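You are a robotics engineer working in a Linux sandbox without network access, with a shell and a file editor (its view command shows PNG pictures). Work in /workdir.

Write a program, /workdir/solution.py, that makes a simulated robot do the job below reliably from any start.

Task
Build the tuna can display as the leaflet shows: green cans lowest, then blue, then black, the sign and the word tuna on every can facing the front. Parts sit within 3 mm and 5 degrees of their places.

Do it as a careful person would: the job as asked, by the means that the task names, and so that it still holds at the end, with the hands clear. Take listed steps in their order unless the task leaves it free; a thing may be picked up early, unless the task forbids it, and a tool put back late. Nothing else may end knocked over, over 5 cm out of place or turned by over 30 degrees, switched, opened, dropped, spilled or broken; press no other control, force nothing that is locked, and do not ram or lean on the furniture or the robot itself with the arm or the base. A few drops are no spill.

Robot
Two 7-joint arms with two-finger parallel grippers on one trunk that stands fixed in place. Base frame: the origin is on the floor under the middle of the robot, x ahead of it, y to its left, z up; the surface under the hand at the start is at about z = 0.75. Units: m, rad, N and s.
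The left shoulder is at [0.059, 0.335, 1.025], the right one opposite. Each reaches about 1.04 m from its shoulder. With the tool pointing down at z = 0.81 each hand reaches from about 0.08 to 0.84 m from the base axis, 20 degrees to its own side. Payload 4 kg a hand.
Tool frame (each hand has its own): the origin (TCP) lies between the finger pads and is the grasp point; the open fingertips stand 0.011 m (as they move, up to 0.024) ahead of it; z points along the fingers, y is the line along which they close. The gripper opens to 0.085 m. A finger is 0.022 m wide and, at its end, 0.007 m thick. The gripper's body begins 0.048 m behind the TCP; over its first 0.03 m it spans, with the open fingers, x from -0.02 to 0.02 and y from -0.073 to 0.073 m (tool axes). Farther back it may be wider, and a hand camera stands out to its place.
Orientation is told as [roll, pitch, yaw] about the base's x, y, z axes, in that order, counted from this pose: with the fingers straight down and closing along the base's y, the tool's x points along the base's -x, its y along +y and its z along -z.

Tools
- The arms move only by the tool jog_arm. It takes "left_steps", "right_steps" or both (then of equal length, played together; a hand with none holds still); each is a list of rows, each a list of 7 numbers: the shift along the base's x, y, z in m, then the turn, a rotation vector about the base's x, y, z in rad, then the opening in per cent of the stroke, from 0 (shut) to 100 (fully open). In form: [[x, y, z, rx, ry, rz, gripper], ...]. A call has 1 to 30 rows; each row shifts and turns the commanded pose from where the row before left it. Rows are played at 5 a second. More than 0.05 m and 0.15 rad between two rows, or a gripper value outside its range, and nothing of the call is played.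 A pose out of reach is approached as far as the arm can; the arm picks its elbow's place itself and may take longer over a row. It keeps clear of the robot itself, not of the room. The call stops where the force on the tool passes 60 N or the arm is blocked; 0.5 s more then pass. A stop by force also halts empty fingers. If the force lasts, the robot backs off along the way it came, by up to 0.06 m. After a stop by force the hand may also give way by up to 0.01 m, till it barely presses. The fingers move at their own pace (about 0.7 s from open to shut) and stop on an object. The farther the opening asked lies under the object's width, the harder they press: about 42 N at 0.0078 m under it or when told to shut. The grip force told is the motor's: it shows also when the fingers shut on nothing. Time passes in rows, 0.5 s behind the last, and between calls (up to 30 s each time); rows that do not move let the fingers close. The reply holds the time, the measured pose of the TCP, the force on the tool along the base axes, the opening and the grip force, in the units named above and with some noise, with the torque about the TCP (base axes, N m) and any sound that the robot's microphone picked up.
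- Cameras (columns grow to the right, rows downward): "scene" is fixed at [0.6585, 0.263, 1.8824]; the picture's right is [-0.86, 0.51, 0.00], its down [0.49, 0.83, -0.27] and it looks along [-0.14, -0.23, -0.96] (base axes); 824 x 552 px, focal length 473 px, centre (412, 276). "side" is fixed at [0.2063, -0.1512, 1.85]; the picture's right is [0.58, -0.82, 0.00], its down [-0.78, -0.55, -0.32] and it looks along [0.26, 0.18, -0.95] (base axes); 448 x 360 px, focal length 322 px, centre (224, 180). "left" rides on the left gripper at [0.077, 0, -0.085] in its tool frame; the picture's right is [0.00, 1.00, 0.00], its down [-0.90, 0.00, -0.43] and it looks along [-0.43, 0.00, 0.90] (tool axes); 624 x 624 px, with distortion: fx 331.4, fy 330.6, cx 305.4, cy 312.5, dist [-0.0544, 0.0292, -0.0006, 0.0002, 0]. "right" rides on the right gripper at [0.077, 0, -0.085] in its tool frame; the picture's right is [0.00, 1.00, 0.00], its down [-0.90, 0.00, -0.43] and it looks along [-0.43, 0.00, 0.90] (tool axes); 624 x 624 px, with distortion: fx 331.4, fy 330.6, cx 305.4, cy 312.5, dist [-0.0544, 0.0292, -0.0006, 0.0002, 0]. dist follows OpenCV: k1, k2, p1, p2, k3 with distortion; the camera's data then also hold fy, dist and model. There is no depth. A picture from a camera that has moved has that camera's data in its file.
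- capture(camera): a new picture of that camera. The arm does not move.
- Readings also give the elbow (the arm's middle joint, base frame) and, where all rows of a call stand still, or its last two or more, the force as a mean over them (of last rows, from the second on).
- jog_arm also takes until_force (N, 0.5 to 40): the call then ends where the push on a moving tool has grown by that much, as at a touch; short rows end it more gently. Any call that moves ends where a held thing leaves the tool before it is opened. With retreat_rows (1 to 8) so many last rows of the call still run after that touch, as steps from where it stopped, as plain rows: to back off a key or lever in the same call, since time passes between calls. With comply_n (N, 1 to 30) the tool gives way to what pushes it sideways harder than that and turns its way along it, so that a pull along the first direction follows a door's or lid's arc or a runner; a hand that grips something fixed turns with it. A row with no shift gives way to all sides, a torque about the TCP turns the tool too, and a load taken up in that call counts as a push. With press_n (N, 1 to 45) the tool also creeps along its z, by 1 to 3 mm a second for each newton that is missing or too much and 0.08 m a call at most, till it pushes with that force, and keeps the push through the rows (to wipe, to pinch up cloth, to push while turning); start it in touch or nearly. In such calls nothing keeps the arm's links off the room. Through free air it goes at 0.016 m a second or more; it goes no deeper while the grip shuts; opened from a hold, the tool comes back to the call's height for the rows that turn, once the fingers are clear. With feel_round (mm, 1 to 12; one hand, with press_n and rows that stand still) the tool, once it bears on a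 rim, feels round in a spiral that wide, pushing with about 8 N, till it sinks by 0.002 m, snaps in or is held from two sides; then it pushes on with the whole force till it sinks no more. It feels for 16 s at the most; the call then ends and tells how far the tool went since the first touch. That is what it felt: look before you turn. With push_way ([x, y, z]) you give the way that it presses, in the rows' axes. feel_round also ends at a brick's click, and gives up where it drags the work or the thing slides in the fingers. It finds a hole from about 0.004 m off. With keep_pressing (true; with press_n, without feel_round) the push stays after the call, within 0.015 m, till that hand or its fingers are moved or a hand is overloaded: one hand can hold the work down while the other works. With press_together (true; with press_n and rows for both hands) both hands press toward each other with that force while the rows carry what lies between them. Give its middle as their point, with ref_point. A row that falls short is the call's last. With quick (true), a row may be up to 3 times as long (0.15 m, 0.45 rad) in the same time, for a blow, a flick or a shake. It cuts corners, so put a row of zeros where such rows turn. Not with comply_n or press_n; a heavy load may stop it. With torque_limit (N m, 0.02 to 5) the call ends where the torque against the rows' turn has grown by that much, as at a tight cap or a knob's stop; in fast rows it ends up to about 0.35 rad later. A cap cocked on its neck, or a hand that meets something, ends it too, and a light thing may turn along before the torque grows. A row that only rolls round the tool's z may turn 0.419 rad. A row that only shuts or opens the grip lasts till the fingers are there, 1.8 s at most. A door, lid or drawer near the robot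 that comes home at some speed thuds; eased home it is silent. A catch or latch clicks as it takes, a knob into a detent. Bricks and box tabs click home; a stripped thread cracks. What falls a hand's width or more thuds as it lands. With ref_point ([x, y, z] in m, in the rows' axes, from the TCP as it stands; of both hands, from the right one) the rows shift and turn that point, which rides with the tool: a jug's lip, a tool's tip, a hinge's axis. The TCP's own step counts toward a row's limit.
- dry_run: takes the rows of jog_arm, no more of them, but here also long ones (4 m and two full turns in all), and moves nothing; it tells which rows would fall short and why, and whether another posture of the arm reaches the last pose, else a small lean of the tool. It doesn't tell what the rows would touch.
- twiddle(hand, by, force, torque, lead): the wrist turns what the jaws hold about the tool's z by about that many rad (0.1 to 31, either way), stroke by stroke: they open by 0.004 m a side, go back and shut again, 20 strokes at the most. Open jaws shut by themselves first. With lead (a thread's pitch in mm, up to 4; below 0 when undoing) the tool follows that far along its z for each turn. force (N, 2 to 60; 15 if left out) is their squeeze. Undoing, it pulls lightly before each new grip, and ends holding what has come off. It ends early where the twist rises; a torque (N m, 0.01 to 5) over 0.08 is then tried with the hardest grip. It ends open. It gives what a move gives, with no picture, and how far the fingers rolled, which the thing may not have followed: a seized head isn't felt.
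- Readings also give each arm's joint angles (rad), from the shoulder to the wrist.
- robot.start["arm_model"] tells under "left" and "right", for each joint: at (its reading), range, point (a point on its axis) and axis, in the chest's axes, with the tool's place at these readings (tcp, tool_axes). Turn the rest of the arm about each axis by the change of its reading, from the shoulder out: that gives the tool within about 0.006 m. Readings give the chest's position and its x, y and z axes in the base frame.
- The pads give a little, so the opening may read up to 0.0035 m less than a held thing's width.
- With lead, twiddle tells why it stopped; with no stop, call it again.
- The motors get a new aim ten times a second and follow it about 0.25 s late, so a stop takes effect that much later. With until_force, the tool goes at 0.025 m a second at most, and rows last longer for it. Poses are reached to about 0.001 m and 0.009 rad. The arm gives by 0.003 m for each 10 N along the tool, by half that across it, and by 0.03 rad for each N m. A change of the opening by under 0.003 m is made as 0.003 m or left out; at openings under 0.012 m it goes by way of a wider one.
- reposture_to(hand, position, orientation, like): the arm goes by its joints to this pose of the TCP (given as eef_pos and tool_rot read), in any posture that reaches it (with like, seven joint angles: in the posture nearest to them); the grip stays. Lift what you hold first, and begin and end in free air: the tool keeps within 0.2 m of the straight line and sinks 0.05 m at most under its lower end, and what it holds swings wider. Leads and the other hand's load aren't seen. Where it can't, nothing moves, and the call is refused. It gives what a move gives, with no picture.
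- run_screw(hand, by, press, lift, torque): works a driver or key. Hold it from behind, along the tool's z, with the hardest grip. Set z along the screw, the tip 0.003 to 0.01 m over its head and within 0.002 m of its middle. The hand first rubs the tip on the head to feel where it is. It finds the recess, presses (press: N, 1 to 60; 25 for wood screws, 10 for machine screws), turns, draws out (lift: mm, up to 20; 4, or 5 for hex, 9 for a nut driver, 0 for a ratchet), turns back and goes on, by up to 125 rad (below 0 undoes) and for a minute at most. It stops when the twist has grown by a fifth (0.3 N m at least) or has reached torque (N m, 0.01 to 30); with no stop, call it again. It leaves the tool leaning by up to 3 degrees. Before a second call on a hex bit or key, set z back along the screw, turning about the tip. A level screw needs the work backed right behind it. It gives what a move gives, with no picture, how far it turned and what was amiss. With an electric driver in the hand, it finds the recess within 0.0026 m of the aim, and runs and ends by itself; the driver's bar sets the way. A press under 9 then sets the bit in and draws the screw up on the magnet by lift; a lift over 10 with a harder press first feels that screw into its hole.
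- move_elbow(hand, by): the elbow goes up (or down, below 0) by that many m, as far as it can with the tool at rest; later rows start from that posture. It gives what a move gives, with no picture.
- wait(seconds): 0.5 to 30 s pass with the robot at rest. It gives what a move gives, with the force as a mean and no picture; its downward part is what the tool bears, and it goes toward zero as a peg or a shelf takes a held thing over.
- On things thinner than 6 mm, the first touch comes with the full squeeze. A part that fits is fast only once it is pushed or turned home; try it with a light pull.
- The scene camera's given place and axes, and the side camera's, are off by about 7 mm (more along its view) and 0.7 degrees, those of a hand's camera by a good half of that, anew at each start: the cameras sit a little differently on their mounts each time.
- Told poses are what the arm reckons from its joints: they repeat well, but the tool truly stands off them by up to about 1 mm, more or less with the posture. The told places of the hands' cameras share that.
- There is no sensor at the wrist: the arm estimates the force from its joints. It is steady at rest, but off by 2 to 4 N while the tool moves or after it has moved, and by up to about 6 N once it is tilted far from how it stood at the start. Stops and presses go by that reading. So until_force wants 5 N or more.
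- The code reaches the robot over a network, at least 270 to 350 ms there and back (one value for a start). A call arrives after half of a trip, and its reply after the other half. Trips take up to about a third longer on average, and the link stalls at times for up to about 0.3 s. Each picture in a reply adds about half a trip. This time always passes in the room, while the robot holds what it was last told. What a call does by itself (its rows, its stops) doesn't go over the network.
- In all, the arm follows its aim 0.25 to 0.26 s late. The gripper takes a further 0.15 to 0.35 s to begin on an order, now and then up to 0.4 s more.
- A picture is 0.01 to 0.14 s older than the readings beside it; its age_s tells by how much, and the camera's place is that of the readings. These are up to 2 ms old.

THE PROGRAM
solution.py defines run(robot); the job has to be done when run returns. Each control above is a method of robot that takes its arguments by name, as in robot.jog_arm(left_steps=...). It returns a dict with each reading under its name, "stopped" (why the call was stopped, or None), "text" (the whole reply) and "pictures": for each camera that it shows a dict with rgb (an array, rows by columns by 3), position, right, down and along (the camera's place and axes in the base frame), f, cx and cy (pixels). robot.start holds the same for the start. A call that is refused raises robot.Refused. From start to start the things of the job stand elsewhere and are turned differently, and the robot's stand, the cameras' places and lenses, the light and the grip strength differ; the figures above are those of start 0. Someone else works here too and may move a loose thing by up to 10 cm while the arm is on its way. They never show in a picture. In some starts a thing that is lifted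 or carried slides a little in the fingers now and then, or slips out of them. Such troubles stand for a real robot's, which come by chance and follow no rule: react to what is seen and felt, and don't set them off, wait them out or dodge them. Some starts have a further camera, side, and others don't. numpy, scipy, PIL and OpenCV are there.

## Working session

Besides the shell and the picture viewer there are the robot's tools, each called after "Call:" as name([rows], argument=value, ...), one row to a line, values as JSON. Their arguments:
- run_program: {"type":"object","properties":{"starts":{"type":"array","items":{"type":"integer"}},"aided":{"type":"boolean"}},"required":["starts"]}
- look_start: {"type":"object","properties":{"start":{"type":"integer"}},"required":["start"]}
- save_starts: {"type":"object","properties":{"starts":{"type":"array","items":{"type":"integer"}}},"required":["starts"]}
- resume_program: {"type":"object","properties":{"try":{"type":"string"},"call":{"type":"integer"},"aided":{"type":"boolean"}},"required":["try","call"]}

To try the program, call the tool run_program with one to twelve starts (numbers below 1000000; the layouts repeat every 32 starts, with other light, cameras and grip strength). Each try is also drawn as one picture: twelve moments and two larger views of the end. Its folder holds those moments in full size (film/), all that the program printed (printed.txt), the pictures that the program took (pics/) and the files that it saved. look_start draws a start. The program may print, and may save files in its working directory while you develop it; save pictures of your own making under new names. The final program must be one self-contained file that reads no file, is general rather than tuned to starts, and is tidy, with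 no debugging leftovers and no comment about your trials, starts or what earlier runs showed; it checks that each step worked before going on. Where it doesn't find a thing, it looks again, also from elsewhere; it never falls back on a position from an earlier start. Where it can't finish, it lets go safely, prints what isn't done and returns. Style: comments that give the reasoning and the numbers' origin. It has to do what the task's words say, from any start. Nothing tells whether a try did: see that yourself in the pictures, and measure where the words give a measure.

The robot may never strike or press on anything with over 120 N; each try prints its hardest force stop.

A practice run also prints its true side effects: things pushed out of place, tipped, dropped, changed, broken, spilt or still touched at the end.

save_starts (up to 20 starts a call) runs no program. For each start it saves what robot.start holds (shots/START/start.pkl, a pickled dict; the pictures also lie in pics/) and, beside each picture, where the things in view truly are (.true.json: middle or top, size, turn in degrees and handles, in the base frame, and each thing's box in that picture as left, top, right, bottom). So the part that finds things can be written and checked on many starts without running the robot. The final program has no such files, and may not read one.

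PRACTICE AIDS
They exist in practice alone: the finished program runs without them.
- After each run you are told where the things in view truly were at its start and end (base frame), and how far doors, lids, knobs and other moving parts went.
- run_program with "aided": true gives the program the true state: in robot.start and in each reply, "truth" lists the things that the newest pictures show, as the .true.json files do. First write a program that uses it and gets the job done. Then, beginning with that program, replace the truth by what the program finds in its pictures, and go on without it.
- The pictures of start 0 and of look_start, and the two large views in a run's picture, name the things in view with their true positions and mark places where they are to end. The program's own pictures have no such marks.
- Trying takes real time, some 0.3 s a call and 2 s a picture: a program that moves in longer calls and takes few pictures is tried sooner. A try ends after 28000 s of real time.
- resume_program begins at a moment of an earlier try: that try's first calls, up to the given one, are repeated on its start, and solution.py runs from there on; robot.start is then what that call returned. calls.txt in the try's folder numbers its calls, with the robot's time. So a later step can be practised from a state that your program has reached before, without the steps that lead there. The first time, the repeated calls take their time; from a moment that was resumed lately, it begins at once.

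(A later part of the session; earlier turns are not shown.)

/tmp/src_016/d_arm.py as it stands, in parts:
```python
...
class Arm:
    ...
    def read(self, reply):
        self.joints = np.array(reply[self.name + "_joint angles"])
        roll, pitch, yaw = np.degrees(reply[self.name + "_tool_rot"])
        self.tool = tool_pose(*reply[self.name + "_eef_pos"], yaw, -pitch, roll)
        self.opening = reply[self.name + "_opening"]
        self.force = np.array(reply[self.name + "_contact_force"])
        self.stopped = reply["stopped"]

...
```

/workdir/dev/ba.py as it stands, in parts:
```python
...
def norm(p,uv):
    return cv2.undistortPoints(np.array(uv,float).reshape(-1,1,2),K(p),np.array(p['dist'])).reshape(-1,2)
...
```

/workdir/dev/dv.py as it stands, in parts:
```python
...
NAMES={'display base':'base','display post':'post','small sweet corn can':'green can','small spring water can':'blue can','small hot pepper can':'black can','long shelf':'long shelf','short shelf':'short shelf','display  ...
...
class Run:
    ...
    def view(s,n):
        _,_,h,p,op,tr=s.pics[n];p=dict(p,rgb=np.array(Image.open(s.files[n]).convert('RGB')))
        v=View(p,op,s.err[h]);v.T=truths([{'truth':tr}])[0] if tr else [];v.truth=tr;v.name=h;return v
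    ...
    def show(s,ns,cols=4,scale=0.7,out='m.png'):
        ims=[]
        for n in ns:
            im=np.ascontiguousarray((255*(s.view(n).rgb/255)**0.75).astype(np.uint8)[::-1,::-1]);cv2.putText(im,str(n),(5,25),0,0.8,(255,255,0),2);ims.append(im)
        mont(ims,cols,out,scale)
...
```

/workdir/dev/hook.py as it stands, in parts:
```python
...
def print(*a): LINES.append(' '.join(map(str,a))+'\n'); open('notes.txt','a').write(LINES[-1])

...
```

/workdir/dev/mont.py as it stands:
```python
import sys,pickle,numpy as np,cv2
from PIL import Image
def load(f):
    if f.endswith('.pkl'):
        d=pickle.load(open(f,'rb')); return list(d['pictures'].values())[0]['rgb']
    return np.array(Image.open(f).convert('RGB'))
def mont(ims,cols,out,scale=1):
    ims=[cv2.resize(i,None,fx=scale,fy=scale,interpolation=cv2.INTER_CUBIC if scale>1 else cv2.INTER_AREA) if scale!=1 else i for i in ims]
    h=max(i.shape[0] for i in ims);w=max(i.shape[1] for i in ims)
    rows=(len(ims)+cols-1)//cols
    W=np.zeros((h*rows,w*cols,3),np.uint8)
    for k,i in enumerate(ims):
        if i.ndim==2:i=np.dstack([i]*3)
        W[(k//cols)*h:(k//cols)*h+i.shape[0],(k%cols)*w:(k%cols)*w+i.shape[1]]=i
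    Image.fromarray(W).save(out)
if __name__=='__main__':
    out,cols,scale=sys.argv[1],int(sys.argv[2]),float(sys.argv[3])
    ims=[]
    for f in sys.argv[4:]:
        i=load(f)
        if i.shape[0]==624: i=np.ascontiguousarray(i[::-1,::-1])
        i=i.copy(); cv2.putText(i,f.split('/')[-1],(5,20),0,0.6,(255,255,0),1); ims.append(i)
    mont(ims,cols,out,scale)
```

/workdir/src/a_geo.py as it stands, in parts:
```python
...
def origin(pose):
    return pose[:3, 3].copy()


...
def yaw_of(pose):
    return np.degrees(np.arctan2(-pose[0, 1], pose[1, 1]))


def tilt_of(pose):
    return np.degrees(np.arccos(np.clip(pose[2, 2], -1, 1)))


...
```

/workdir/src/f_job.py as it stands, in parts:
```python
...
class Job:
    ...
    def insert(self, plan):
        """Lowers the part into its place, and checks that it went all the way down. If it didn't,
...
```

```bash
cd /workdir; cat dev/dv.py dev/hook.py; sed -n 148,160p runs/019_start35/calls.txt | cut -c1-400
```

```text
import sys; sys.path.insert(0,'/workdir/src')
import pickle,time
from c_find import *
from mont import mont
np.set_printoptions(precision=2,suppress=True,linewidth=200)
NAMES={'display base':'base','display post':'post','small sweet corn can':'green can','small spring water can':'blue can','small hot pepper can':'black can','long shelf':'long shelf','short shelf':'short shelf','display sign':'sign'}
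def true_thing(t):
    k=NAMES[t['name']];P=shift(*t['centre'][:2],t['foot_top_z'][0])@turn('z',t['yaw']+90)
    if k=='base':P=P@shift(0.034)
    if 'shelf' in k:P=P@shift(0.035)
    if k=='post':P=shift(*t['centre'])@turn('z',t['yaw']+90)@turn('y',t['tilt'])
    return part(k,P)
def truths(E):
    o={}
    for e in E:
        for t in e['truth']: o[t['name'],tuple(t['centre'])]=t
    lf=[t for t in o.values() if t['name']=='leaflet']
    return [true_thing(t) for t in o.values() if t['name'] in NAMES],lf[0]['centre'] if lf else None
def overlay(view,things,others=(),scale=4,pad=12,gamma=0.7,size=None,draw=True):
    U=[]
    for t in things:
        p,_=t.shape.edges(apply(inv(t.pose),view.eye));p=apply(t.pose,p);p=p[view.sees(p,[o for o in others if o is not t])];U.append(view.project(p))
    U=np.concatenate(U)
    if not len(U): return np.zeros((10,10,3),np.uint8)
    lo=np.maximum(U.min(0)-pad,0).astype(int);hi=np.minimum(U.max(0)+pad,624).astype(int)
    if size: scale=size/max(hi-lo)
    im=(255*(view.rgb[lo[1]:hi[1],lo[0]:hi[0]]/255)**gamma).astype(np.uint8)
    im=cv2.resize(im,None,fx=scale,fy=scale,interpolation=cv2.INTER_CUBIC)
    if draw:
        for u in U: cv2.circle(im,tuple(np.rint(((u-lo+0.5)*scale-0.5)*16).astype(int)),16,(255,0,0),-1,cv2.LINE_AA,4)
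    return np.ascontiguousarray(im[::-1,::-1])
def load(s,h,run='004'):
    L=pickle.load(open(f'/workdir/runs/{run}_start{s}/log.pkl','rb'));T,lf=truths(L)
    E=[e for e in L if e['hand']==h]
    sheet=shift(lf[0]-0.0967,lf[1],0.755)@turn('y',-60)
    err,sc=calibrate([View(e['pic'],e['opening'],np.eye(4)) for e in E if e['tag']=='cal'],sheet)
    V=[View(e['pic'],e['opening'],err) for e in E]
    for v,e in zip(V,E): v.tag=e['tag']
    return V,T,err,sc,sheet
SETS=[(s,h) for s in(1,4,10,13) for h in('left','right') if (s,h)!=(10,'right')]
import os
def quick(s,h):
    L=pickle.load(open(f'/workdir/runs/004_start{s}/log.pkl','rb'));T,lf=truths(L)
    err,sc=pickle.load(open('/workdir/dev/cal.pkl','rb'))[s,h]
    V=[]
    for e in L:
        if e['hand']==h: v=View(e['pic'],e['opening'],err);v.tag=e['tag'];v.T=truths([e])[0];V.append(v)
    return V,T,lf
from PIL import Image
import glob
class Run:
    def __init__(s,name):
        s.dir=glob.glob(f'/workdir/runs/{name}*')[0] if not os.path.isdir(f'/workdir/runs/{name}') else f'/workdir/runs/{name}';s.log=pickle.load(open(s.dir+'/log.pkl','rb'))
        s.pics={e[1]:e for e in s.log if e[0]=='pic'};s.states=[e for e in s.log if e[0]=='state']
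        s.files=dict(zip(s.pics,sorted((f for f in glob.glob(s.dir+'/pics/*.png') if '/000_' not in f),key=lambda f:int(f.split('/')[-1].split('_')[0]))))
        s.err={h:s.states[-1][6][i][0] for i,h in enumerate(('left','right'))}
    def view(s,n):
        _,_,h,p,op,tr=s.pics[n];p=dict(p,rgb=np.array(Image.open(s.files[n]).convert('RGB')))
        v=View(p,op,s.err[h]);v.T=truths([{'truth':tr}])[0] if tr else [];v.truth=tr;v.name=h;return v
    def state(s,n,k=0):
        e=[e for e in s.states if e[1]>=n][k]
        class O:pass
        o=O();o.tag=e[2];o.bench=e[3];o.built=[part(*t) for t in e[4]];o.loose=[part(*t) for t in e[5]];o.tool={h:e[6][i][1] for i,h in enumerate(('left','right'))};o.joints={h:e[6][i][2] for i,h in enumerate(('left','right'))};o.found=[part(*t) for t in e[7] if t[0] in SHAPES];o.leaflet=Thing('leaflet',LEAFLET,o.bench@SHEET);return o
    def show(s,ns,cols=4,scale=0.7,out='m.png'):
        ims=[]
        for n in ns:
            im=np.ascontiguousarray((255*(s.view(n).rgb/255)**0.75).astype(np.uint8)[::-1,::-1]);cv2.putText(im,str(n),(5,25),0,0.8,(255,255,0),2);ims.append(im)
        mont(ims,cols,out,scale)
def picks(prefix,kinds=CANS):
    """(name, call, views, fitted thing, others, true centre) for each pick"""
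    for d in sorted(glob.glob(f'/workdir/runs/{prefix}*')):
        R=Run(d.split('/')[-1])
        for e in R.states:
            if e[2]=='pick' and e[7][0][0] in kinds:
                V=[R.view(n) for n in [n for n in R.pics if n<=e[1]][-3:]];t=part(*e[7][0]);st=R.state(e[1])
                oth=[o for o in st.loose+st.built if distance(o.pose,t.pose)>0.01]
                c=min((np.array(u['centre']) for u in V[-1].truth),key=lambda c:np.linalg.norm(c-t.middle))
                yield d.split('start')[-1]+V[0].name[0],e[1],V,t,oth,c


# ---- dev hook
import pickle, time, traceback, resource
NAMES={'display base':'base','display post':'post','small sweet corn can':'green can','small spring water can':'blue can','small hot pepper can':'black can','long shelf':'long shelf','short shelf':'short shelf','display sign':'sign'}
class Rec:
    def __init__(s,r): s._r=r; s.start=r.start; s.Refused=r.Refused; s.n=0; s.pic=0; s.truth=r.start.get('truth'); s.last=r.start; s.log=[]; s.all=[]
    def __getattr__(s,n):
        def f(**k):
            if s.last['t']>3800 or time.process_time()>1500: raise RuntimeError('dev cap')
            r=getattr(s._r,n)(**k); s.n+=1
            if n=='capture':
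                s.truth=r.get('truth'); s.pic=s.n; s.all=(s.all+[s.truth])[-6:]
                s.log.append(('pic',s.n,k['camera'],{a:b for a,b in r['pictures'][k['camera']].items() if a!='rgb'},s.last[k['camera']+'_opening'],s.truth))
            elif n=='dry_run':
                if 'every row is in reach' not in r: print(f'{s.n} dry',str({a:b for a,b in r.items() if 'short' in a})[:260])
            else:
                s.last=r
                h='left' if 'left_steps' in k else 'right'
                if r['stopped']: print(f'{s.n} stop' if 'as was asked' in r['stopped'] else f'   STOP {s.n} '+r['stopped'][:110],r['stopped'][:17],r[h+'_contact_force'],r[h+'_joint angles'][5])
                ex={a:b for a,b in r.items() if not a.startswith(('left','right','chest','stopped','hardest','stops so')) and a not in('text','truth','pictures','stopped','t','taken')}
                if ex: print('   EXTRA',s.n,str(ex)[:300])
            return r
        return f
def fmt(v,d=1): return '['+' '.join(f'{x:.{d}f}' for x in v)+']'
def note(*a):
    out=[]
    for x in a:
        if isinstance(x,Thing):
            tr=sum(REC.all,[]) if a[0] in('survey','base') and REC.truth is not None else REC.truth
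            T=[t for t in tr or [] if NAMES.get(t['name'])==x.kind]
            if T:
                t=min(T,key=lambda t:np.linalg.norm(t['centre']-x.middle));dy=wrap(yaw_of(x.pose)-t['yaw']-90)
                if x.kind=='post': dy=wrap(2*dy)/2
                out.append(f"{x.kind} err{fmt((x.middle-t['centre'])*1000)} {dy:.1f}d"+(f" tilt{t['tilt']}" if t['tilt']%90 else ''))
            else: out.append(f'{x.kind}@{fmt(x.middle*1000)} {yaw_of(x.pose):.1f}d')
        elif isinstance(x,np.ndarray) and x.shape==(4,4): out.append(fmt(origin(x)*1000)+fmt(np.degrees(rotation_between(np.eye(4),x))))
        elif isinstance(x,np.ndarray): out.append(fmt(x,2 if len(x)==7 else 1))
        elif isinstance(x,(float,np.floating)): out.append(f'{x:.2f}')
        else: out.append(str(x)[:150])
    print(f"{REC.n}/{REC.pic} t{REC.last['t']:.0f}",*out)
    if JOB and JOB[0].scene:
        S=JOB[0].scene
        REC.log.append(('state',REC.n,a[0],S.bench.pose,[(t.kind,t.pose) for t in S.built],[(t.kind,t.pose) for t in S.loose],[(r.mount_error,r.tool,r.joints) for r in S.arms],[(x.kind,x.pose) for x in a if isinstance(x,Thing)]))
_run=run;JOB=[];_init=Job.__init__
def _i(self,robot): _init(self,robot); JOB[:]=[self]
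Job.__init__=_i
def run(robot):
    global REC
    REC=Rec(robot)
    try: _run(REC)
    except Exception: traceback.print_exc()
    finally:
        pickle.dump(REC.log,open('log.pkl','wb'))
        open('notes.txt','w').write(''.join(LINES)); _print(''.join(l for l in LINES if not l[0].isdigit())[-300:],'calls',REC.n,'t',REC.last['t'],'cpu %.0f'%time.process_time(),'MB',resource.getrusage(0).ru_maxrss//1024)
_print=print;LINES=[]
def print(*a): LINES.append(' '.join(map(str,a))+'\n'); open('notes.txt','a').write(LINES[-1])

MODE=None
def dev_steps(job,steps):
    if not MODE: return steps
    rng=np.random.default_rng(int(abs(job.scene.built[0].pose[0,3])*1e7)%1000003)
    if MODE=='drag':
        for kind in ('long shelf','green can','post','short shelf'):
            t=max((t for t in job.scene.loose if t.kind==kind),key=lambda t:t.middle[0]);p=job.scene.plan_drag(t);print('   DRAG',kind,p and fmt(t.at(p.place.pose()).middle*1000))
            if p:
                job.transfer(p);[job.park(a) for a in job.arms];job.recover(t)
                job.park(p.arm)
        job.sign_limit=-.1*MM
        return [steps[0],steps[-1]]
    if MODE=='sign': steps=[steps[0],steps[-1]];drops=Counter({'sign':2,'post':1})
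    if MODE=='cans': steps=steps[:4];drops=Counter({'green can':2,'long shelf':2,'blue can':3})
    _travel=Job.travel;done=set()
    def travel(self,arm,pose,unwind=False):
        p=self.carried
        if p and p.place.seated and drops[p.thing.kind]>0 and distance(pose,p.place.pose(p.place.depth+HOVER)@p.grip.held)<1e-6 and distance(arm.tool,pose)>.12:
            drops[p.thing.kind]-=1
            path=next(self.scene.best_routes(arm,arm.joints,arm.tool,pose,arm.opening,p.thing,p.thing.at(inv(p.held))));path=arm.paced(path)
            k=int(len(path)*(rng.uniform(0.55,1) if MODE=='cans' else rng.choice([0,0,rng.uniform()])));rows=arm.rows(path[:k+3]);rows[k:]=[r[:6]+[100*(arm.opening+.006)/.085] for r in rows[k:]]
            for i in range(0,len(rows),30): arm.read(self.robot.jog_arm(**{arm.name+'_steps':rows[i:i+30]}))
            arm.rest(1);print('   TESTDROP',REC.n,p.thing.kind,k,len(path));raise Mishap('dropped')
        return _travel(self,arm,pose,unwind)
    Job.travel=travel
    return steps
148 302.8 s capture
149 306.3 s jog_arm
150 307.6 s wait
151 307.9 s capture
152 311.6 s jog_arm
153 313.2 s jog_arm
154 313.5 s dry_run
155 315.9 s jog_arm
156 317.1 s jog_arm
157 318.4 s wait
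158 318.7 s capture
159 320.0 s jog_arm
160 320.4 s dry_run
```

```bash
cd /workdir; ls runs/019_start35 runs/019_start35/film; cd dev; cat > /tmp/a.py <<'E'
import sys; sys.path.insert(0,'/workdir/dev')
from dv import *
R=Run('019_start35')
for n in (151,158):
    v=R.view(n);print(n,origin(v.tool),yaw_of(v.tool),tilt_of(v.tool))
    for t in v.truth:
        if 'corn' in t['name'] or 'base' in t['name']: print('  ',t['name'],t['centre'],t['tilt'],t['yaw'])
R.show([151,158],2,0.8)
E
OMP_NUM_THREADS=1 python3 /tmp/a.py; grep -l "held thing left" ../runs/*/notes.txt | xargs grep -c "held thing left the tool; the commanded pose is now the measured one stopped"
```

```text
runs/019_start35:
calls.txt
film
film.png
log.pkl
notes.txt
pics
printed.txt
solution.py

runs/019_start35/film:
00_0s.png
01_36s.png
02_60s.png
03_119s.png
04_203s.png
05_270s.png
06_375s.png
07_532s.png
08_781s.png
09_1098s.png
10_1266s.png
11_1488s.png
151 [0.55 0.12 0.78] 20.593714412065093 161.9978905767172
   display base [0.587, -0.099, 0.772] 0 -90.0
   small sweet corn can [0.557, 0.118, 0.769] 0 -69.0
   small sweet corn can [0.582, 0.247, 0.769] 0 -84.0
   small sweet corn can [0.648, 0.116, 0.769] 0 -135.0
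   small sweet corn can [0.682, 0.237, 0.769] 0 39.0
158 [ 0.56 -0.01  0.84] 9.905558377243755 162.14299426552492
   display base [0.587, -0.099, 0.772] 0 -90.0
   small sweet corn can [0.463, 0.68, 0.019] 0 14.0
   small sweet corn can [0.582, 0.247, 0.769] 0 -84.0
   small sweet corn can [0.648, 0.116, 0.769] 0 -135.0
   small sweet corn can [0.682, 0.237, 0.769] 0 39.0
../runs/012_start1/notes.txt:3
../runs/012_start6/notes.txt:4
../runs/013_start12/notes.txt:2
../runs/013_start13/notes.txt:2
../runs/014_start11/notes.txt:1
../runs/014_start37/notes.txt:5
../runs/014_start9/notes.txt:6
../runs/018_start32/notes.txt:2
../runs/018_start5/notes.txt:2
../runs/018_start8/notes.txt:1
../runs/019_start35/notes.txt:1
```

```bash
cd /workdir/dev; cat > drops.py <<'E'
import sys,re
from dv import *
inv_names={v:k for k,v in NAMES.items()}
for f in sorted(glob.glob('/workdir/runs/*/notes.txt')):
    if f.split('/')[-2]<(sys.argv[1] if len(sys.argv)>1 else '0'): continue
    L=open(f).read().split('\n')
    R=None
    for i,l in enumerate(L):
        if l.startswith('   STOP') and 'held thing left' in l:
            n=int(l.split()[1]);row=l.split()[5]
            if R is None: R=Run(f.split('/')[-2])
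            pl=[x for x in L[:i] if ' PLAN ' in x][-1]
            kind=[k for k in inv_names if f'PLAN {k} ' in pl][0]
            before=[p for p in R.pics if p<n];after=[p for p in R.pics if p>n][:8]
            old={}
            for p in before[-25:]:
                for t in R.pics[p][5] or []:
                    if t['name']==inv_names[kind]: old[tuple(t['centre'])]=t
            new=None
            for p in after:
                for t in R.pics[p][5] or []:
                    if t['name']==inv_names[kind] and all(np.linalg.norm(np.subtract(t['centre'],c))>0.0015 for c in old): new=new or (p,t)
            v=R.view(after[0]) if after else None
            pk=R.view(before[-1])
            print(f.split('/')[-2],n,'row',row,kind,pl.split()[-2],'picked',origin(pk.tool).round(2),'next tool',after and after[0]-n,v and origin(v.tool).round(2),'->',new and (new[1]['centre'],new[1]['tilt']), 'thud' if any('thud' in x for x in L[i:i+4]) else '')
E
OMP_NUM_THREADS=1 python3 drops.py
```

```text
012_start1 165 row 4 green can 60.00 picked [0.58 0.4  0.78] next tool 3 [0.58 0.4  0.84] -> ([0.577, 0.411, 0.769], 0) 
012_start1 169 row 1 green can 60.00 picked [0.58 0.4  0.84] next tool 3 [0.56 0.32 0.93] -> ([0.583, -0.033, 0.805], 1) 
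012_start1 441 row 15 blue can 90.00 picked [ 0.59 -0.36  0.78] next tool 3 [ 0.59 -0.12  0.95] -> ([0.582, -0.157, 0.769], 0) 
012_start6 190 row 10 green can -120.00 picked [0.53 0.28 0.78] next tool 3 [0.52 0.07 0.83] -> ([0.52, 0.151, 0.769], 0) 
012_start6 220 row 4 green can -120.00 picked [0.52 0.15 0.78] next tool 3 [0.52 0.15 0.83] -> None 
012_start6 280 row 11 long shelf -0.00 picked [0.76 0.4  0.77] next tool 3 [0.71 0.29 0.97] -> ([0.717, 0.324, 0.755], 0) thud
012_start6 355 row 4 blue can -0.00 picked [ 0.53 -0.24  0.78] next tool 3 [ 0.53 -0.24  0.84] -> ([0.527, -0.25, 0.769], 0) 
013_start12 273 row 5 green can -120.00 picked [0.63 0.34 0.78] next tool 3 [0.63 0.34 0.83] -> None 
013_start12 621 row 9 black can -45.00 picked [ 0.7  -0.29  0.78] next tool 3 [ 0.68 -0.21  0.95] -> ([0.7, -0.221, 0.769], 0) thud
013_start13 237 row 7 green can -120.00 picked [0.65 0.32 0.78] next tool 3 [0.64 0.2  0.84] -> ([0.646, 0.256, 0.769], 0) 
013_start13 360 row 4 blue can -0.00 picked [ 0.58 -0.19  0.78] next tool 3 [ 0.58 -0.19  0.84] -> ([0.583, -0.185, 0.769], 0) 
014_start11 472 row 4 long shelf -0.00 picked [0.7  0.48 0.77] next tool 3 [0.7  0.48 0.83] -> ([0.699, 0.463, 0.755], 0) 
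014_start37 126 row 4 post -0.00 picked [ 0.69 -0.43  0.78] next tool 3 [ 0.69 -0.43  0.83] -> ([0.677, -0.429, 0.756], 90) 
014_start37 270 row 4 green can 60.00 picked [0.54 0.31 0.78] next tool 3 [0.54 0.31 0.84] -> ([0.535, 0.308, 0.769], 0) 
014_start37 738 row 12 black can -60.00 picked [ 0.61 -0.28  0.78] next tool 3 [ 0.56 -0.09  0.95] -> ([0.575, -0.141, 0.776], 17) thud
014_start37 1034 row 11 black can -60.00 picked [ 0.62 -0.28  0.78] next tool 3 [ 0.58 -0.14  0.95] -> ([0.594, -0.186, 0.769], 0) thud
014_start37 1218 row 5 sign 90.00 picked [ 0.63 -0.29  0.79] next tool 3 [0.58 0.03 0.98] -> ([0.647, -0.183, 0.775], 180) 
014_start9 152 row 1 green can -0.00 picked [0.57 0.3  0.78] next tool 3 [0.57 0.3  0.84] -> ([0.563, 0.313, 0.769], 0) 
014_start9 454 row 4 blue can 120.00 picked [ 0.58 -0.18  0.78] next tool 3 [ 0.58 -0.18  0.84] -> ([0.585, -0.184, 0.769], 0) 
014_start9 565 row 4 short shelf -0.00 picked [ 0.8  -0.2   0.78] next tool 3 [ 0.8  -0.2   0.83] -> ([0.783, -0.199, 0.755], 0) 
014_start9 661 row 4 black can 60.00 picked [ 0.66 -0.08  0.78] next tool 3 [ 0.66 -0.08  0.84] -> ([0.662, -0.078, 0.769], 0) 
014_start9 777 row 6 sign -90.00 picked [ 0.85 -0.21  0.79] next tool 3 [ 0.85 -0.21  0.99] -> ([0.855, -0.217, 0.762], 90) 
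014_start9 813 row 2 sign 45.00 picked [ 0.84 -0.22  0.78] next tool 10 [ 0.55 -0.15  0.93] -> ([0.888, -0.211, 0.762], 90) 
018_start32 193 row 8 green can 18.00 picked [0.51 0.21 0.78] next tool 4 [0.51 0.02 0.84] -> ([0.302, 0.063, 0.019], 0) thud
018_start32 348 row 2 green can 18.00 picked [ 0.54 -0.01  0.84] next tool 9 [0.53 0.11 0.91] -> ([0.538, -0.01, 0.783], 0) 
018_start5 919 row 4 blue can 18.00 picked [ 0.55 -0.34  0.78] next tool 3 [ 0.55 -0.34  0.84] -> ([0.548, -0.338, 0.769], 0) 
018_start5 920 row 1 blue can 18.00 picked [ 0.55 -0.34  0.78] next tool 2 [ 0.55 -0.34  0.84] -> ([0.548, -0.338, 0.769], 0) 
018_start8 160 row 2 green can 18.00 picked [0.51 0.16 0.78] next tool 2 [ 0.56 -0.08  0.84] -> ([0.552, -0.079, 0.783], 0) 
019_start35 155 row 7 green can 18.00 picked [0.55 0.12 0.78] next tool 3 [ 0.56 -0.01  0.84] -> ([0.463, 0.68, 0.019], 0) thud
```

View /workdir/dev/m.png

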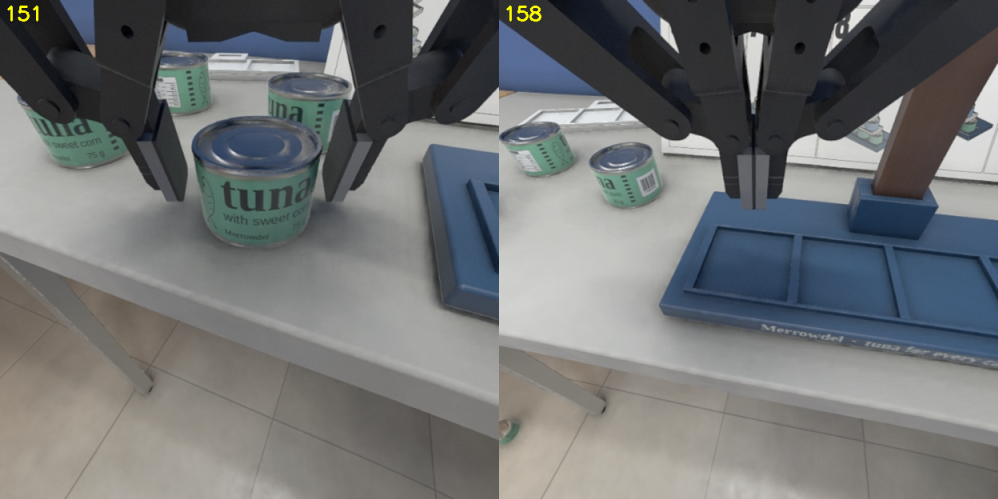

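```bash
cd /workdir; f=runs/019_start41/notes.txt; n=$(grep -n "SLID" $f | head -1 | cut -d: -f1); grep -n "SLID\|RETRY" $f; awk '/PLAN blue can/{c++} c>=3' $f | head -32 | cut -c1-170
```

```text
145:   SLID blue can [ 1.1 -0.4  1. ] 4.0
427/423 t839 PLAN blue can right long shelf 60.00 18.00 53.00
438/438 t861 pick 0.75 blue can err[0.2 0.4 0.3] -0.0d
439/438 t864 gripped 52.80 [0.9 -0.2 -0.8]
444/444 t871 held 9 blue can err[0.0 -0.3 -0.3] 0.7d [0.1 -0.0 -0.8][-0.4 0.1 1.1]
444/444 t871 support 0.84 long shelf err[-0.1 0.2 0.5] -0.3d [0.3 -0.1 0.4][-0.0 -0.0 0.0]
444/444 t871 miss [-0.7 -0.3 20.6][-0.1 0.1 1.0]
447/447 t875 held 9 blue can err[-0.6 -0.3 0.3] 0.6d [-0.2 -0.2 -0.6][-0.3 -0.0 1.0]
447/447 t875 support 0.88 long shelf err[-0.1 0.1 0.6] -0.4d [-0.1 -0.1 0.5][-0.0 -0.0 -0.0]
447/447 t875 miss [-0.3 -0.3 0.2][-0.3 0.1 0.0]
448/447 t878 down False [1.8 1.0 0.2] [0.3 -0.2 1.2]
450/450 t879 held 9 blue can err[-0.2 -0.2 -0.1] 0.8d [-0.0 -0.2 -0.9][-0.6 0.3 1.2]
450/450 t879 seat [0.1 -0.1 -0.2][-0.1 0.3 0.2]
455/450 t893 PLAN blue can left long shelf -120.00 28.00 53.00
466/466 t915 pick 0.62 blue can err[0.6 -0.6 -0.2] -1.0d
467/466 t918 gripped 52.80 [-0.9 0.0 0.1]
473/473 t932 held 9 blue can err[0.0 -0.6 0.1] -0.8d [0.1 -0.8 1.3][-0.1 0.1 -0.0]
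473/473 t932 support 0.81 long shelf err[0.6 0.5 0.8] -0.5d [0.7 0.3 0.7][-0.0 -0.0 -0.2]
473/473 t932 miss [-0.2 -0.9 20.8][0.2 0.2 -0.3]
476/476 t936 held 9 blue can err[0.6 -0.7 0.2] -1.3d tilt1 [0.2 -1.2 0.8][-0.2 0.2 -0.1]
476/476 t936 support 0.81 long shelf err[0.5 0.4 0.6] -0.6d [-0.1 -0.1 0.5][-0.0 -0.0 -0.0]
476/476 t936 miss [0.4 -0.1 0.1][-0.4 0.4 0.2]
477/476 t939 down False [-1.3 -1.7 2.9] [-0.6 -1.0 3.0]
479/479 t940 held 9 blue can err[0.8 -1.0 -0.2] -0.7d tilt5 [1.1 -0.4 1.0][3.3 -2.3 0.0]
   SLID blue can [ 1.1 -0.4  1. ] 4.0
479/479 t940 seat [0.6 -0.0 1.8][3.8 -2.7 -0.2]
498/498 t981 support 0.70 base err[-0.7 -0.1 -0.5] -0.3d [0.0 -0.2 -0.0][0.0 -0.2 -0.0]
498/498 t981 review 0.70 blue can err[-0.6 -0.7 -0.7] 0.4d [-1.1 -0.7 -0.2][0.1 0.4 -0.0] 3
498/498 t981 review 0.68 blue can err[-0.7 -1.1 -1.0] 0.4d [-0.5 -1.2 -0.4][-0.4 0.2 0.0] 3
498/498 t981 review 0.61 blue can err[0.8 -0.1 -1.1] 1.4d tilt4 [1.0 0.1 1.4][0.4 -0.2 2.0] 3
500/498 t987 PLAN short shelf right post -0.00 28.00 46.00
510/510 t1004 pick 0.71 short shelf err[-0.6 0.2 0.4] -0.4d
511/510 t1008 gripped 46.00 [-0.1 0.8 1.1]
```

```bash
cd /workdir; cat src/b_vision.py
```

```text
from a_geo import *  # DEV
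# ---------------------------------------------------------------------------- pictures

class View:
    """A picture from a hand camera, with the camera's pose set right by its mount error."""

    def __init__(self, picture, opening, mount_error):
        self.rgb = np.asarray(picture["rgb"], np.float32)
        self.focal = np.array([picture["f"], picture.get("fy", picture["f"])])
        self.centre = np.array([picture["cx"], picture["cy"]])
        self.distortion = picture.get("dist", np.zeros(5))
        axes = np.array([picture["right"], picture["down"], picture["along"]]).T
        self.told = shift(*picture["position"])
        self.told[:3, :3] = Rotation.from_matrix(axes).as_matrix()
        self.pose = self.told @ mount_error
        self.tool = self.told @ inv(CAMERA_MOUNT)
        self.hand = [p.at(self.tool @ p.pose) for p in hand_pieces(round(opening / MM))]

    @property
    def eye(self):
        return origin(self.pose)

    def would_see(self, tool, points, others):
        """Which points this camera would see with the tool at another pose."""
        back = self.tool @ inv(tool)
        return self.sees(apply(back, points), [other.at(back @ other.pose) for other in others], 3 * MM)

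    def project(self, points):
        local = apply(inv(self.pose), points)
        depth = np.maximum(local[..., 2], 1e-3)
        x, y = np.clip(local[..., 0] / depth, -9, 9), np.clip(local[..., 1] / depth, -9, 9)
        k1, k2, p1, p2, k3 = self.distortion
        r2 = x * x + y * y
        radial = 1 + r2 * (k1 + r2 * (k2 + r2 * k3))
        bent = np.stack([x * radial + 2 * p1 * x * y + p2 * (r2 + 2 * x * x),
                         y * radial + 2 * p2 * x * y + p1 * (r2 + 2 * y * y)], axis=-1)
        return bent * self.focal + self.centre

    def sees(self, points, others=(), grow=1.5 * MM):
        """Which points are in the picture and hidden neither by the hand nor by the others."""
        flat = np.reshape(points, (-1, 3))
        pixels = self.project(flat)
        seen = ((pixels > 5) & (pixels < np.array(self.rgb.shape[1::-1]) - 6)).all(axis=1)
        for thing in (*self.hand, *others):
            seen[seen] = ~thing.hides(flat[seen], self.eye, grow)
        return seen.reshape(np.shape(points)[:-1])

    def sample(self, pixels):
        grid = np.asarray(pixels, np.float32).reshape(len(pixels), -1, 2)
        colours = cv2.remap(self.rgb, grid, None, cv2.INTER_LINEAR, borderMode=cv2.BORDER_REPLICATE)
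        return colours.reshape(*np.shape(pixels)[:-1], 3)

    def colours(self, points):
        return self.sample(self.project(points))

    def flatten(self, grid, others=(), grow=3 * MM):
        """The picture laid onto a grid of points, and where that is valid."""
        seen = self.sees(grid[::4, ::4], others, grow).repeat(4, axis=0).repeat(4, axis=1)
        seen = ndimage.minimum_filter(seen[:grid.shape[0], :grid.shape[1]], 7)
        return self.colours(grid), seen


def plane_grid(pose, x_range, y_range, step):
    x, y = np.meshgrid(np.arange(*x_range, step), np.arange(*y_range, step), indexing="ij")
    return apply(pose, np.stack([x, y, 0 * x], axis=-1))


def small_move(values):
    return shift(*values[:3]) @ rotate(values[3:6])


def contrast(rgb):
    """A grey picture without its shading."""
    grey = cv2.GaussianBlur(rgb.mean(axis=2), None, 1.0)
    return np.clip(128 * grey / (cv2.GaussianBlur(grey, None, 12) + 1), 0, 255).astype(np.uint8)


def match_corners(a, b, valid, spacing):
    """Corners in the valid part of picture a, and where they are in picture b."""
    spots = cv2.goodFeaturesToTrack(a, 60, 0.05, spacing, mask=valid.astype(np.uint8), blockSize=7)
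    if spots is None:
        return np.zeros((2, 0, 2))
    a, b = (np.where(ndimage.maximum_filter(valid, 25), flat, 128).astype(np.uint8) for flat in (a, b))
    flow = dict(winSize=(25, 25), maxLevel=3)
    there = cv2.calcOpticalFlowPyrLK(a, b, spots, None, **flow)[0]
    back = cv2.calcOpticalFlowPyrLK(b, a, there, None, **flow)[0]
    good = np.linalg.norm(back - spots, axis=2)[:, 0] < 0.3
    return np.array([spots[good, 0], there[good, 0]], float)


def calibrate(views, sheet):
    """The camera's mount error, from several views of the leaflet, whose face is the xy plane
    of sheet. With the right error, all views put a printed corner at one spot of one plane.
    Also gives what scatter is left, in m."""
    step = 0.6 * MM
    grid = plane_grid(sheet, (0, SHEET_HEIGHT), (-SHEET_WIDTH / 2, SHEET_WIDTH / 2), step)
    flats = [view.flatten(grid, grow=8 * MM) for view in views]
    flats = [(contrast(rgb), ndimage.minimum_filter(seen, 25)) for rgb, seen in flats]

    def rays(view, spots):
        points = apply(sheet, np.c_[spots[:, ::-1] * step - [0, SHEET_WIDTH / 2], 0 * spots[:, 0]])
        return apply(inv(view.pose), points)

    pairs = []
    for (a, (flat_a, seen_a)), (b, (flat_b, seen_b)) in itertools.combinations(zip(views, flats), 2):
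        here, there = match_corners(flat_a, flat_b, seen_a & seen_b, 16)
        if len(here) >= 5:
            pairs.append(((a, rays(a, here)), (b, rays(b, there))))
    if len(pairs) < len(views):
        return np.eye(4), 1.0

    def misses(values):
        to_plane = inv(sheet @ small_move([0, 0, *values[6:], 0]))

        def hits(view, ways):
            camera = to_plane @ view.told @ small_move(values)
            ways = ways @ camera[:3, :3].T
            return camera[:2, 3] - ways[:, :2] * camera[2, 3] / ways[:, 2:]

        return np.concatenate([hits(*a) - hits(*b) for a, b in pairs]).ravel() / MM

    values = optimize.least_squares(misses, np.zeros(9), loss="soft_l1", x_scale=0.005).x
    result = optimize.least_squares(misses, values, loss="cauchy", f_scale=0.4, x_scale=0.005)
    return small_move(result.x), np.median(abs(result.fun)) * MM


# ---------------------------------------------------------------------------- fitting edges

FAINT_EDGE = 0.03    # change of brightness per pixel that counts half; grain gives about 0.01


def edge_profiles(thing, view, others, frame, reach):
    """For each edge point in view: how steeply the picture gets brighter across it, in steps of
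    half a pixel up to reach, and by how many pixels each small move of frame shifts it."""
    points, ways = thing.shape.edges(apply(inv(thing.pose), view.eye))
    points, ways = apply(thing.pose, points), ways @ thing.pose[:3, :3].T
    seen = view.sees(points, others)
    points, ways = points[seen], ways[seen]
    if not seen.any():
        return np.zeros((0, 4 * reach + 1)), np.zeros((0, 6))
    pixels = view.project(points)
    along = unit(view.project(points + 1e-4 * ways) - pixels)
    across = along[:, ::-1] * [1, -1]
    offsets = np.arange(-2 * reach - 6, 2 * reach + 7) / 2
    lines = pixels[:, None] + offsets[:, None] * across[:, None]
    profile = np.mean([view.sample(lines + s * along[:, None]) for s in range(-2, 3)], axis=0)
    slope = 2 * ndimage.gaussian_filter1d(profile, 1.6, axis=1, order=1)
    level = ndimage.uniform_filter1d(profile.mean(axis=2), 25, axis=1) + 20
    if reach <= 6:  # one level for the whole profile leaves its peaks exactly where they are
        level = level.mean(axis=1, keepdims=True)
    strength = np.copysign(np.sqrt((slope ** 2).mean(axis=2)) / level, slope.sum(axis=2))[:, 6:-6]
    axes = frame[:3, :3].T
    moves = [*axes, *(np.cross(axis, points - origin(frame)) for axis in axes)]
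    shifts = [((view.project(points + 1e-5 * m) - pixels) * across).sum(axis=1) / 1e-5 for m in moves]
    return strength, np.stack(shifts, axis=1)


def saturate(strength):
    return strength ** 2 / (strength ** 2 + FAINT_EDGE ** 2)


def all_profiles(thing, views, others, axes, reach):
    """Also gives a function that moves the thing along and about the axes, set at its middle."""
    frame = axes.copy()
    frame[:3, 3] = thing.middle
    slopes, shifts = zip(*(edge_profiles(thing, view, others, frame, reach) for view in views))
    return (np.concatenate(slopes), np.concatenate(shifts),
            lambda values: thing.at(frame @ small_move(values) @ inv(frame) @ thing.pose))


def try_poses(thing, views, others, axes, slide, twist):
    """Parallel edges lie only 2 to 5 mm apart, so all poses are tried, on ever finer grids."""
    span, coarseness = np.array([slide, slide, np.radians(twist)]), np.inf
    while coarseness > 2:
        _, shifts, _ = all_profiles(thing, views, others, axes, 1)
        if len(shifts) < 20:
            break
        sweep = abs(shifts[:, [0, 1, 5]]) * span
        reach = int(min(sweep.sum(axis=1).max(), 150)) + 2
        slopes, shifts, moved = all_profiles(thing, views, others, axes, reach)
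        some = np.arange(0, len(shifts), 1 + len(shifts) // 700)
        counts = np.clip(np.ceil(np.percentile(sweep, 90, axis=0) / 1.5), 0, 9).astype(int)
        coarseness = max((np.percentile(sweep, 90, axis=0) / np.maximum(counts, 1)).max(), 1)
        table = ndimage.maximum_filter1d(saturate(slopes[some]), int(coarseness) | 1, axis=1)
        table = ndimage.gaussian_filter1d(table, 0.6 * coarseness, axis=1)
        tries = np.array(list(itertools.product(
            *(np.arange(-n, n + 1) * s / max(n, 1) for n, s in zip(counts, span)))))
        places = (2 * (tries @ shifts[some][:, [0, 1, 5]].T + reach) + 0.5).astype(np.int16)
        scores = table[np.arange(len(some)), np.clip(places, 0, 4 * reach)].mean(axis=1)
        x, y, spin = tries[np.argmax(scores - 0.01 * ((tries / (span + 1e-9)) ** 2).sum(axis=1))]
        thing, span = moved([x, y, 0, 0, 0, spin]), span / 3
    return thing


def refine(thing, views, others, axes, slide, twist, firm):
    """Robust least squares on the nearest peak of each profile. Blur lets bright things look
    larger and dark ones smaller, by about 0.2 pixels: that is a seventh unknown."""
    prior = 1 / np.array([*[min(slide, 5 * MM)] * 2, firm[0], *np.radians([firm[1], firm[1], max(twist, 0.01)]), 0.25])
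    total = np.zeros(7)
    for allowed, reach in ((0.8 * MM, 10), (0.5 * MM, 6), (0.3 * MM, 4), (0.15 * MM, 4), (0.1 * MM, 4)):
        slopes, shifts, moved = all_profiles(thing, views, others, axes, reach)
        if len(shifts) < 20:
            return thing, 0.0
        tolerance = np.hypot(0.6, allowed * np.linalg.norm(shifts[:, :3], axis=1))
        offsets = np.arange(1 - 2 * reach, 2 * reach) / 2
        left, here, right = abs(slopes[:, :-2]), abs(slopes[:, 1:-1]), abs(slopes[:, 2:])
        peaks = (here >= left) & (here > right)
        nearness = np.exp(-0.5 * (offsets / (1.5 * tolerance[:, None])) ** 2)
        best = np.argmax(peaks * np.minimum(here, 3 * FAINT_EDGE) * nearness, axis=1)
        left, here, right, peak, slope = (values[np.arange(len(best)), best]
                                          for values in (left, here, right, peaks, slopes[:, 1:-1]))
        shifts = np.c_[shifts, -np.sign(slope)]
        miss = (offsets[best] + 0.25 * peak * (right - left) / (2 * here - left - right + 1e-9)
                - shifts[:, 6] * (0.2 + total[6]))
        found = peak * saturate(here)
        # Neighbouring points share their errors, so that ten count as about one.
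        weight = found / (1 + (miss / tolerance) ** 2) ** 2 / (10 * 0.5 ** 2)
        values = np.linalg.solve(shifts.T * weight @ shifts + np.diag(prior ** 2),
                                 shifts.T @ (weight * miss) - prior ** 2 * total)
        total += values
        thing = moved(values)
    return thing, np.mean(found * (abs(miss) < 2 * tolerance))


def likelier(near, far):
    """One of two fits. The farther one is from the expected one, the better it has to be."""
    return far if far[1] > near[1] + 0.01 + 8 * distance(far[0].pose, near[0].pose) else near


def fit(thing, views, others=(), axes=np.eye(4), slide=8 * MM, twist=5.0, firm=(0.3 * MM, 0.1)):
    """Moves a thing till its edges lie on those in the pictures. It is searched for in the xy
    plane of axes (the table, or the finger pads) as far as slide and twist; it leaves that plane
    by about firm (m, degrees). Gives the thing and the share of its edges that were found."""
    if thing.kind in CANS and abs(thing.pose[:3, 2] @ axes[:3, 2]) > 0.9:
        twist = 0  # its outline doesn't tell that
    levels = (0, -firm[0], firm[0]) if firm[0] >= MM else (0,)
    starts = [try_poses(thing.at(shift(*level * axes[:3, 2]) @ thing.pose), views, others, axes, slide, twist)
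              for level in levels]
    near, *far = (refine(start, views, others, axes, slide, twist, firm) for start in (thing, *starts))
    return likelier(near, max(far, key=lambda found: found[1]))


def track_label(can, before, guess, view):
    """Follows a can's print from the view before into a new one, where the can is near the guess.
    That tells its distance far better than its outline does. Gives the can, or None."""
    step, eye = 0.3 * MM, apply(inv(can.pose), before.eye)

    def wall(spots):
        radians = np.arctan2(eye[1], eye[0]) + (spots[..., 0] - 110) * step / LABEL.radius
        return LABEL.wall(radians, spots[..., 1] * step)

    grid = wall(np.stack(np.meshgrid(np.arange(220), np.arange(126)), axis=-1))
    facing = (unit(eye - grid) * unit(grid * [1, 1, 0])).sum(axis=2)
    valid = (facing > 0.3) & (abs(grid[..., 2] - 18 * MM) < 12 * MM)
    known = contrast(before.colours(apply(can.pose, grid)))
    for _ in range(3):
        here, there = match_corners(known, contrast(view.colours(apply(guess.pose, grid))), valid, 6)
        if len(here) < 12:
            return None
        pixels = view.project(apply(guess.pose, wall(there)))
        result = optimize.least_squares(
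            lambda values: (view.project(apply(guess.pose @ small_move(values), wall(here))) - pixels).ravel(),
            np.zeros(6), loss="cauchy", f_scale=0.3, x_scale=[MM] * 3 + [0.03] * 3)
        guess = guess.at(guess.pose @ small_move(result.x))
    track_label.info = len(here), np.median(abs(result.fun))  # DEV
    return guess if np.median(abs(result.fun)) < 0.4 else None
```

```bash
cd /workdir; f=runs/019_start44/notes.txt; awk '/PLAN long shelf/{c++} c>=1' $f | head -75 | cut -c1-150
```

```text
273/271 t565 PLAN long shelf left bench 90.00 12.00 58.60
284/284 t590 pick 0.74 long shelf err[0.4 -0.8 1.0] -0.5d
285/284 t594 gripped 59.10 [-1.0 0.1 2.7]
287/287 t595 centred 0.75 long shelf err[-0.5 -1.0 0.0] -0.5d [0.5 0.0 0.1][-0.2 -0.1 -0.0]
294/294 t616 held 0.74 long shelf err[0.9 -1.0 0.5] -0.2d [-0.7 -1.2 -0.2][0.0 0.0 0.0]
300/294 t629 PLAN long shelf left post -0.00 42.00 46.00
310/310 t645 pick 0.76 long shelf err[-0.7 -0.2 0.5] -0.8d
311/310 t649 gripped 45.90 [-0.9 0.5 0.3]
313/313 t650 centred 0.79 long shelf err[-0.7 -0.1 -0.4] -0.7d [-0.4 -0.1 0.6][-0.3 0.1 -0.1]
318/318 t659 held 0.75 long shelf err[-0.7 0.3 -0.2] -0.2d [0.4 -0.0 0.1][-0.0 -0.0 -0.1]
No free way for the long shelf.
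342/342 t712 base again 0.85 base err[0.4 -0.5 0.3] 0.1d
361/358 t737 survey long shelf err[1.2 -0.4 0.8] 0.2d
376/376 t776 support 0.86 base err[0.4 -0.4 0.2] 0.1d [-0.0 0.1 0.9][-0.3 -0.1 -0.0]
376/376 t776 review 0.76 green can err[-0.1 -0.2 0.6] 0.1d [-0.2 -0.0 0.5][0.4 0.5 1.0] 3
376/376 t776 review 0.75 green can err[0.1 -0.3 0.1] 0.1d [0.3 -0.1 0.0][0.1 -0.0 1.0] 3
376/376 t776 review 0.74 green can err[-0.0 -0.7 0.3] -0.9d [-0.0 0.3 0.2][-0.2 0.2 0.0] 3
376/376 t776 review 0.80 green can err[0.8 -0.2 0.3] 0.1d [0.1 -0.1 0.2][0.2 -0.2 2.0] 3
378/376 t783 PLAN long shelf left post -0.00 35.00 46.00
388/388 t798 pick 0.75 long shelf err[0.6 -0.3 0.7] 0.1d
389/388 t802 gripped 45.90 [-0.5 -0.8 4.0]
391/391 t804 centred 0.78 long shelf err[-0.8 0.0 0.8] -0.5d [-1.0 -0.2 -0.8][-0.3 0.4 -0.3]
396/396 t814 held 0.72 long shelf err[-0.3 -0.7 0.2] -0.5d [0.9 -0.1 -0.2][0.0 0.1 0.0]
400/400 t819 held 0.75 long shelf err[-0.1 -0.4 0.1] -0.5d [0.9 0.1 -0.1][0.0 -0.1 0.0]
402/400 t824 post 0.88 post err[3.2 -0.2 -0.2] 0.1d [2.6 1.3 0.5][-0.1 -0.1 0.0]
402/400 t824 miss [-0.4 -1.5 21.6][-0.1 -0.0 0.4]
405/405 t827 held 0.68 long shelf err[-0.1 -0.3 0.1] 0.1d [1.1 -0.2 -0.4][-0.0 -0.1 -0.0]
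405/405 t827 miss [0.0 -1.0 -0.2][-0.1 -0.0 -0.1]
408/408 t832 held 0.67 long shelf err[0.3 -0.4 0.1] 0.1d [0.7 0.0 -0.5][0.0 -0.1 -0.0]
408/408 t832 miss [-0.5 -0.1 -0.1][-0.1 -0.1 -0.0]
409/408 t836 down False [-2.0 0.7 9.5] [0.4 -0.3 6.2]
411/411 t837 held 0.66 long shelf err[-0.2 0.2 0.5] 0.1d [1.2 -0.2 -0.4][-0.0 -0.2 -0.1]
411/411 t837 seat [3.6 1.6 126.3][-0.1 -0.3 -0.1]
   RETRY long shelf
414/414 t842 held 0.70 long shelf err[0.5 0.1 0.5] 0.1d [1.0 -0.1 -0.4][0.0 -0.2 0.0]
418/418 t848 held 0.73 long shelf err[-0.4 -0.3 0.5] 0.1d [0.8 -0.0 -0.4][-0.1 -0.2 -0.0]
422/422 t854 held 0.74 long shelf err[-0.4 -0.2 0.4] 0.0d [0.9 0.1 -0.1][0.0 -0.2 0.0]
424/422 t858 post 0.85 post err[-4.9 -0.2 0.6] 0.1d [-4.6 1.2 1.3][0.1 0.1 -0.0]
424/422 t858 miss [6.1 1.5 12.5][0.1 -0.1 0.0]
427/427 t861 held 0.66 long shelf err[-0.1 -0.3 0.5] 0.1d [0.8 -0.0 -0.1][-0.0 -0.3 -0.0]
427/427 t861 miss [0.8 -0.7 0.5][0.0 -0.2 0.0]
430/430 t866 held 0.68 long shelf err[0.1 -0.4 -0.3] 0.1d tilt1 [0.7 -0.0 -0.2][0.0 -0.3 -0.0]
430/430 t866 miss [-1.1 0.2 -0.6][-0.1 0.4 -0.0]
433/433 t871 held 0.66 long shelf err[-0.6 0.5 0.1] 0.1d [0.8 0.2 -0.1][0.0 -0.3 0.1]
433/433 t871 miss [0.3 0.1 0.3][0.1 -0.3 -0.0]
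434/433 t874 down False [-3.6 1.1 7.3] [1.0 0.2 5.5]
436/436 t876 held 0.68 long shelf err[-0.5 0.2 0.4] 0.0d [1.1 -0.2 -0.1][0.0 -0.3 -0.0]
436/436 t876 seat [-1.7 1.5 125.6][-0.3 -0.5 -0.1]
   RETRY long shelf
439/439 t881 held 0.69 long shelf err[0.3 -0.3 0.6] 0.1d [1.0 0.1 -0.4][0.0 -0.4 0.0]
443/443 t887 held 0.72 long shelf err[0.3 0.2 0.0] 0.0d [0.5 0.1 0.0][-0.0 -0.4 0.0]
447/447 t892 held 0.72 long shelf err[-0.4 0.2 0.4] 0.0d [0.9 0.3 -0.4][0.0 -0.4 0.0]
449/447 t896 post 0.79 post err[-1.8 -0.5 0.0] 0.1d [-1.4 0.9 0.7][-0.1 -0.1 0.0]
449/447 t896 miss [-0.2 0.2 14.8][-0.2 0.1 -0.1]
452/452 t900 held 0.65 long shelf err[-0.5 -0.0 0.7] 0.1d tilt1 [0.8 -0.1 -0.1][0.1 -0.5 0.1]
452/452 t900 miss [-0.1 -0.4 0.4][0.3 -0.3 -0.0]
453/452 t903 down False [-2.1 -0.3 6.2] [0.3 -0.5 6.3]
455/455 t905 held 0.69 long shelf err[-0.1 0.2 0.2] 0.0d tilt1 [0.9 -0.0 -0.2][0.0 -0.6 0.0]
455/455 t905 seat [-1.3 1.5 126.1][-0.2 -0.6 -0.1]
   RETRY long shelf
458/458 t910 held 0.70 long shelf err[-0.8 0.1 -0.1] 0.1d [0.8 -0.0 -0.4][-0.0 -0.6 -0.1]
462/462 t916 held 0.75 long shelf err[-0.4 -0.4 -0.3] 0.1d [1.0 0.0 -0.2][0.1 -0.7 0.0]
466/466 t921 held 0.75 long shelf err[-0.1 0.2 0.3] 0.1d [0.8 -0.2 0.0][0.1 -0.6 0.0]
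468/466 t925 post 0.88 post err[-4.9 -0.2 0.5] 0.1d [-4.6 1.2 1.2][0.1 0.1 -0.0]
468/466 t925 miss [1.7 -0.3 14.7][0.1 0.1 0.0]
471/471 t929 held 0.68 long shelf err[0.1 0.3 0.4] 0.1d [1.1 0.1 -0.1][0.1 -0.7 0.0]
471/471 t929 miss [0.2 -0.2 -0.6][0.0 -0.0 -0.0]
472/471 t932 down False [-1.1 0.8 6.6] [1.2 -0.4 5.7]
474/474 t933 held 0.68 long shelf err[-0.1 -0.2 0.0] 0.1d tilt1 [1.3 -0.1 -0.5][0.0 -0.8 -0.1]
474/474 t933 seat [-2.3 2.1 125.5][-0.1 -0.8 -0.1]
   RETRY long shelf
477/477 t938 held 0.68 long shelf err[0.1 -0.3 0.3] 0.1d [1.0 -0.1 0.2][0.1 -0.8 0.0]
481/481 t944 held 0.76 long shelf err[-0.3 0.0 0.5] 0.0d [0.9 -0.2 -0.1][0.1 -0.8 -0.0]
485/485 t949 held 0.74 long shelf err[-0.8 0.1 0.6] 0.1d [0.7 0.1 0.0][0.1 -0.7 0.0]
487/485 t954 post 0.85 post err[-0.5 -0.5 0.2] 0.1d [-1.1 0.9 0.9][-0.1 -0.1 0.0]
```

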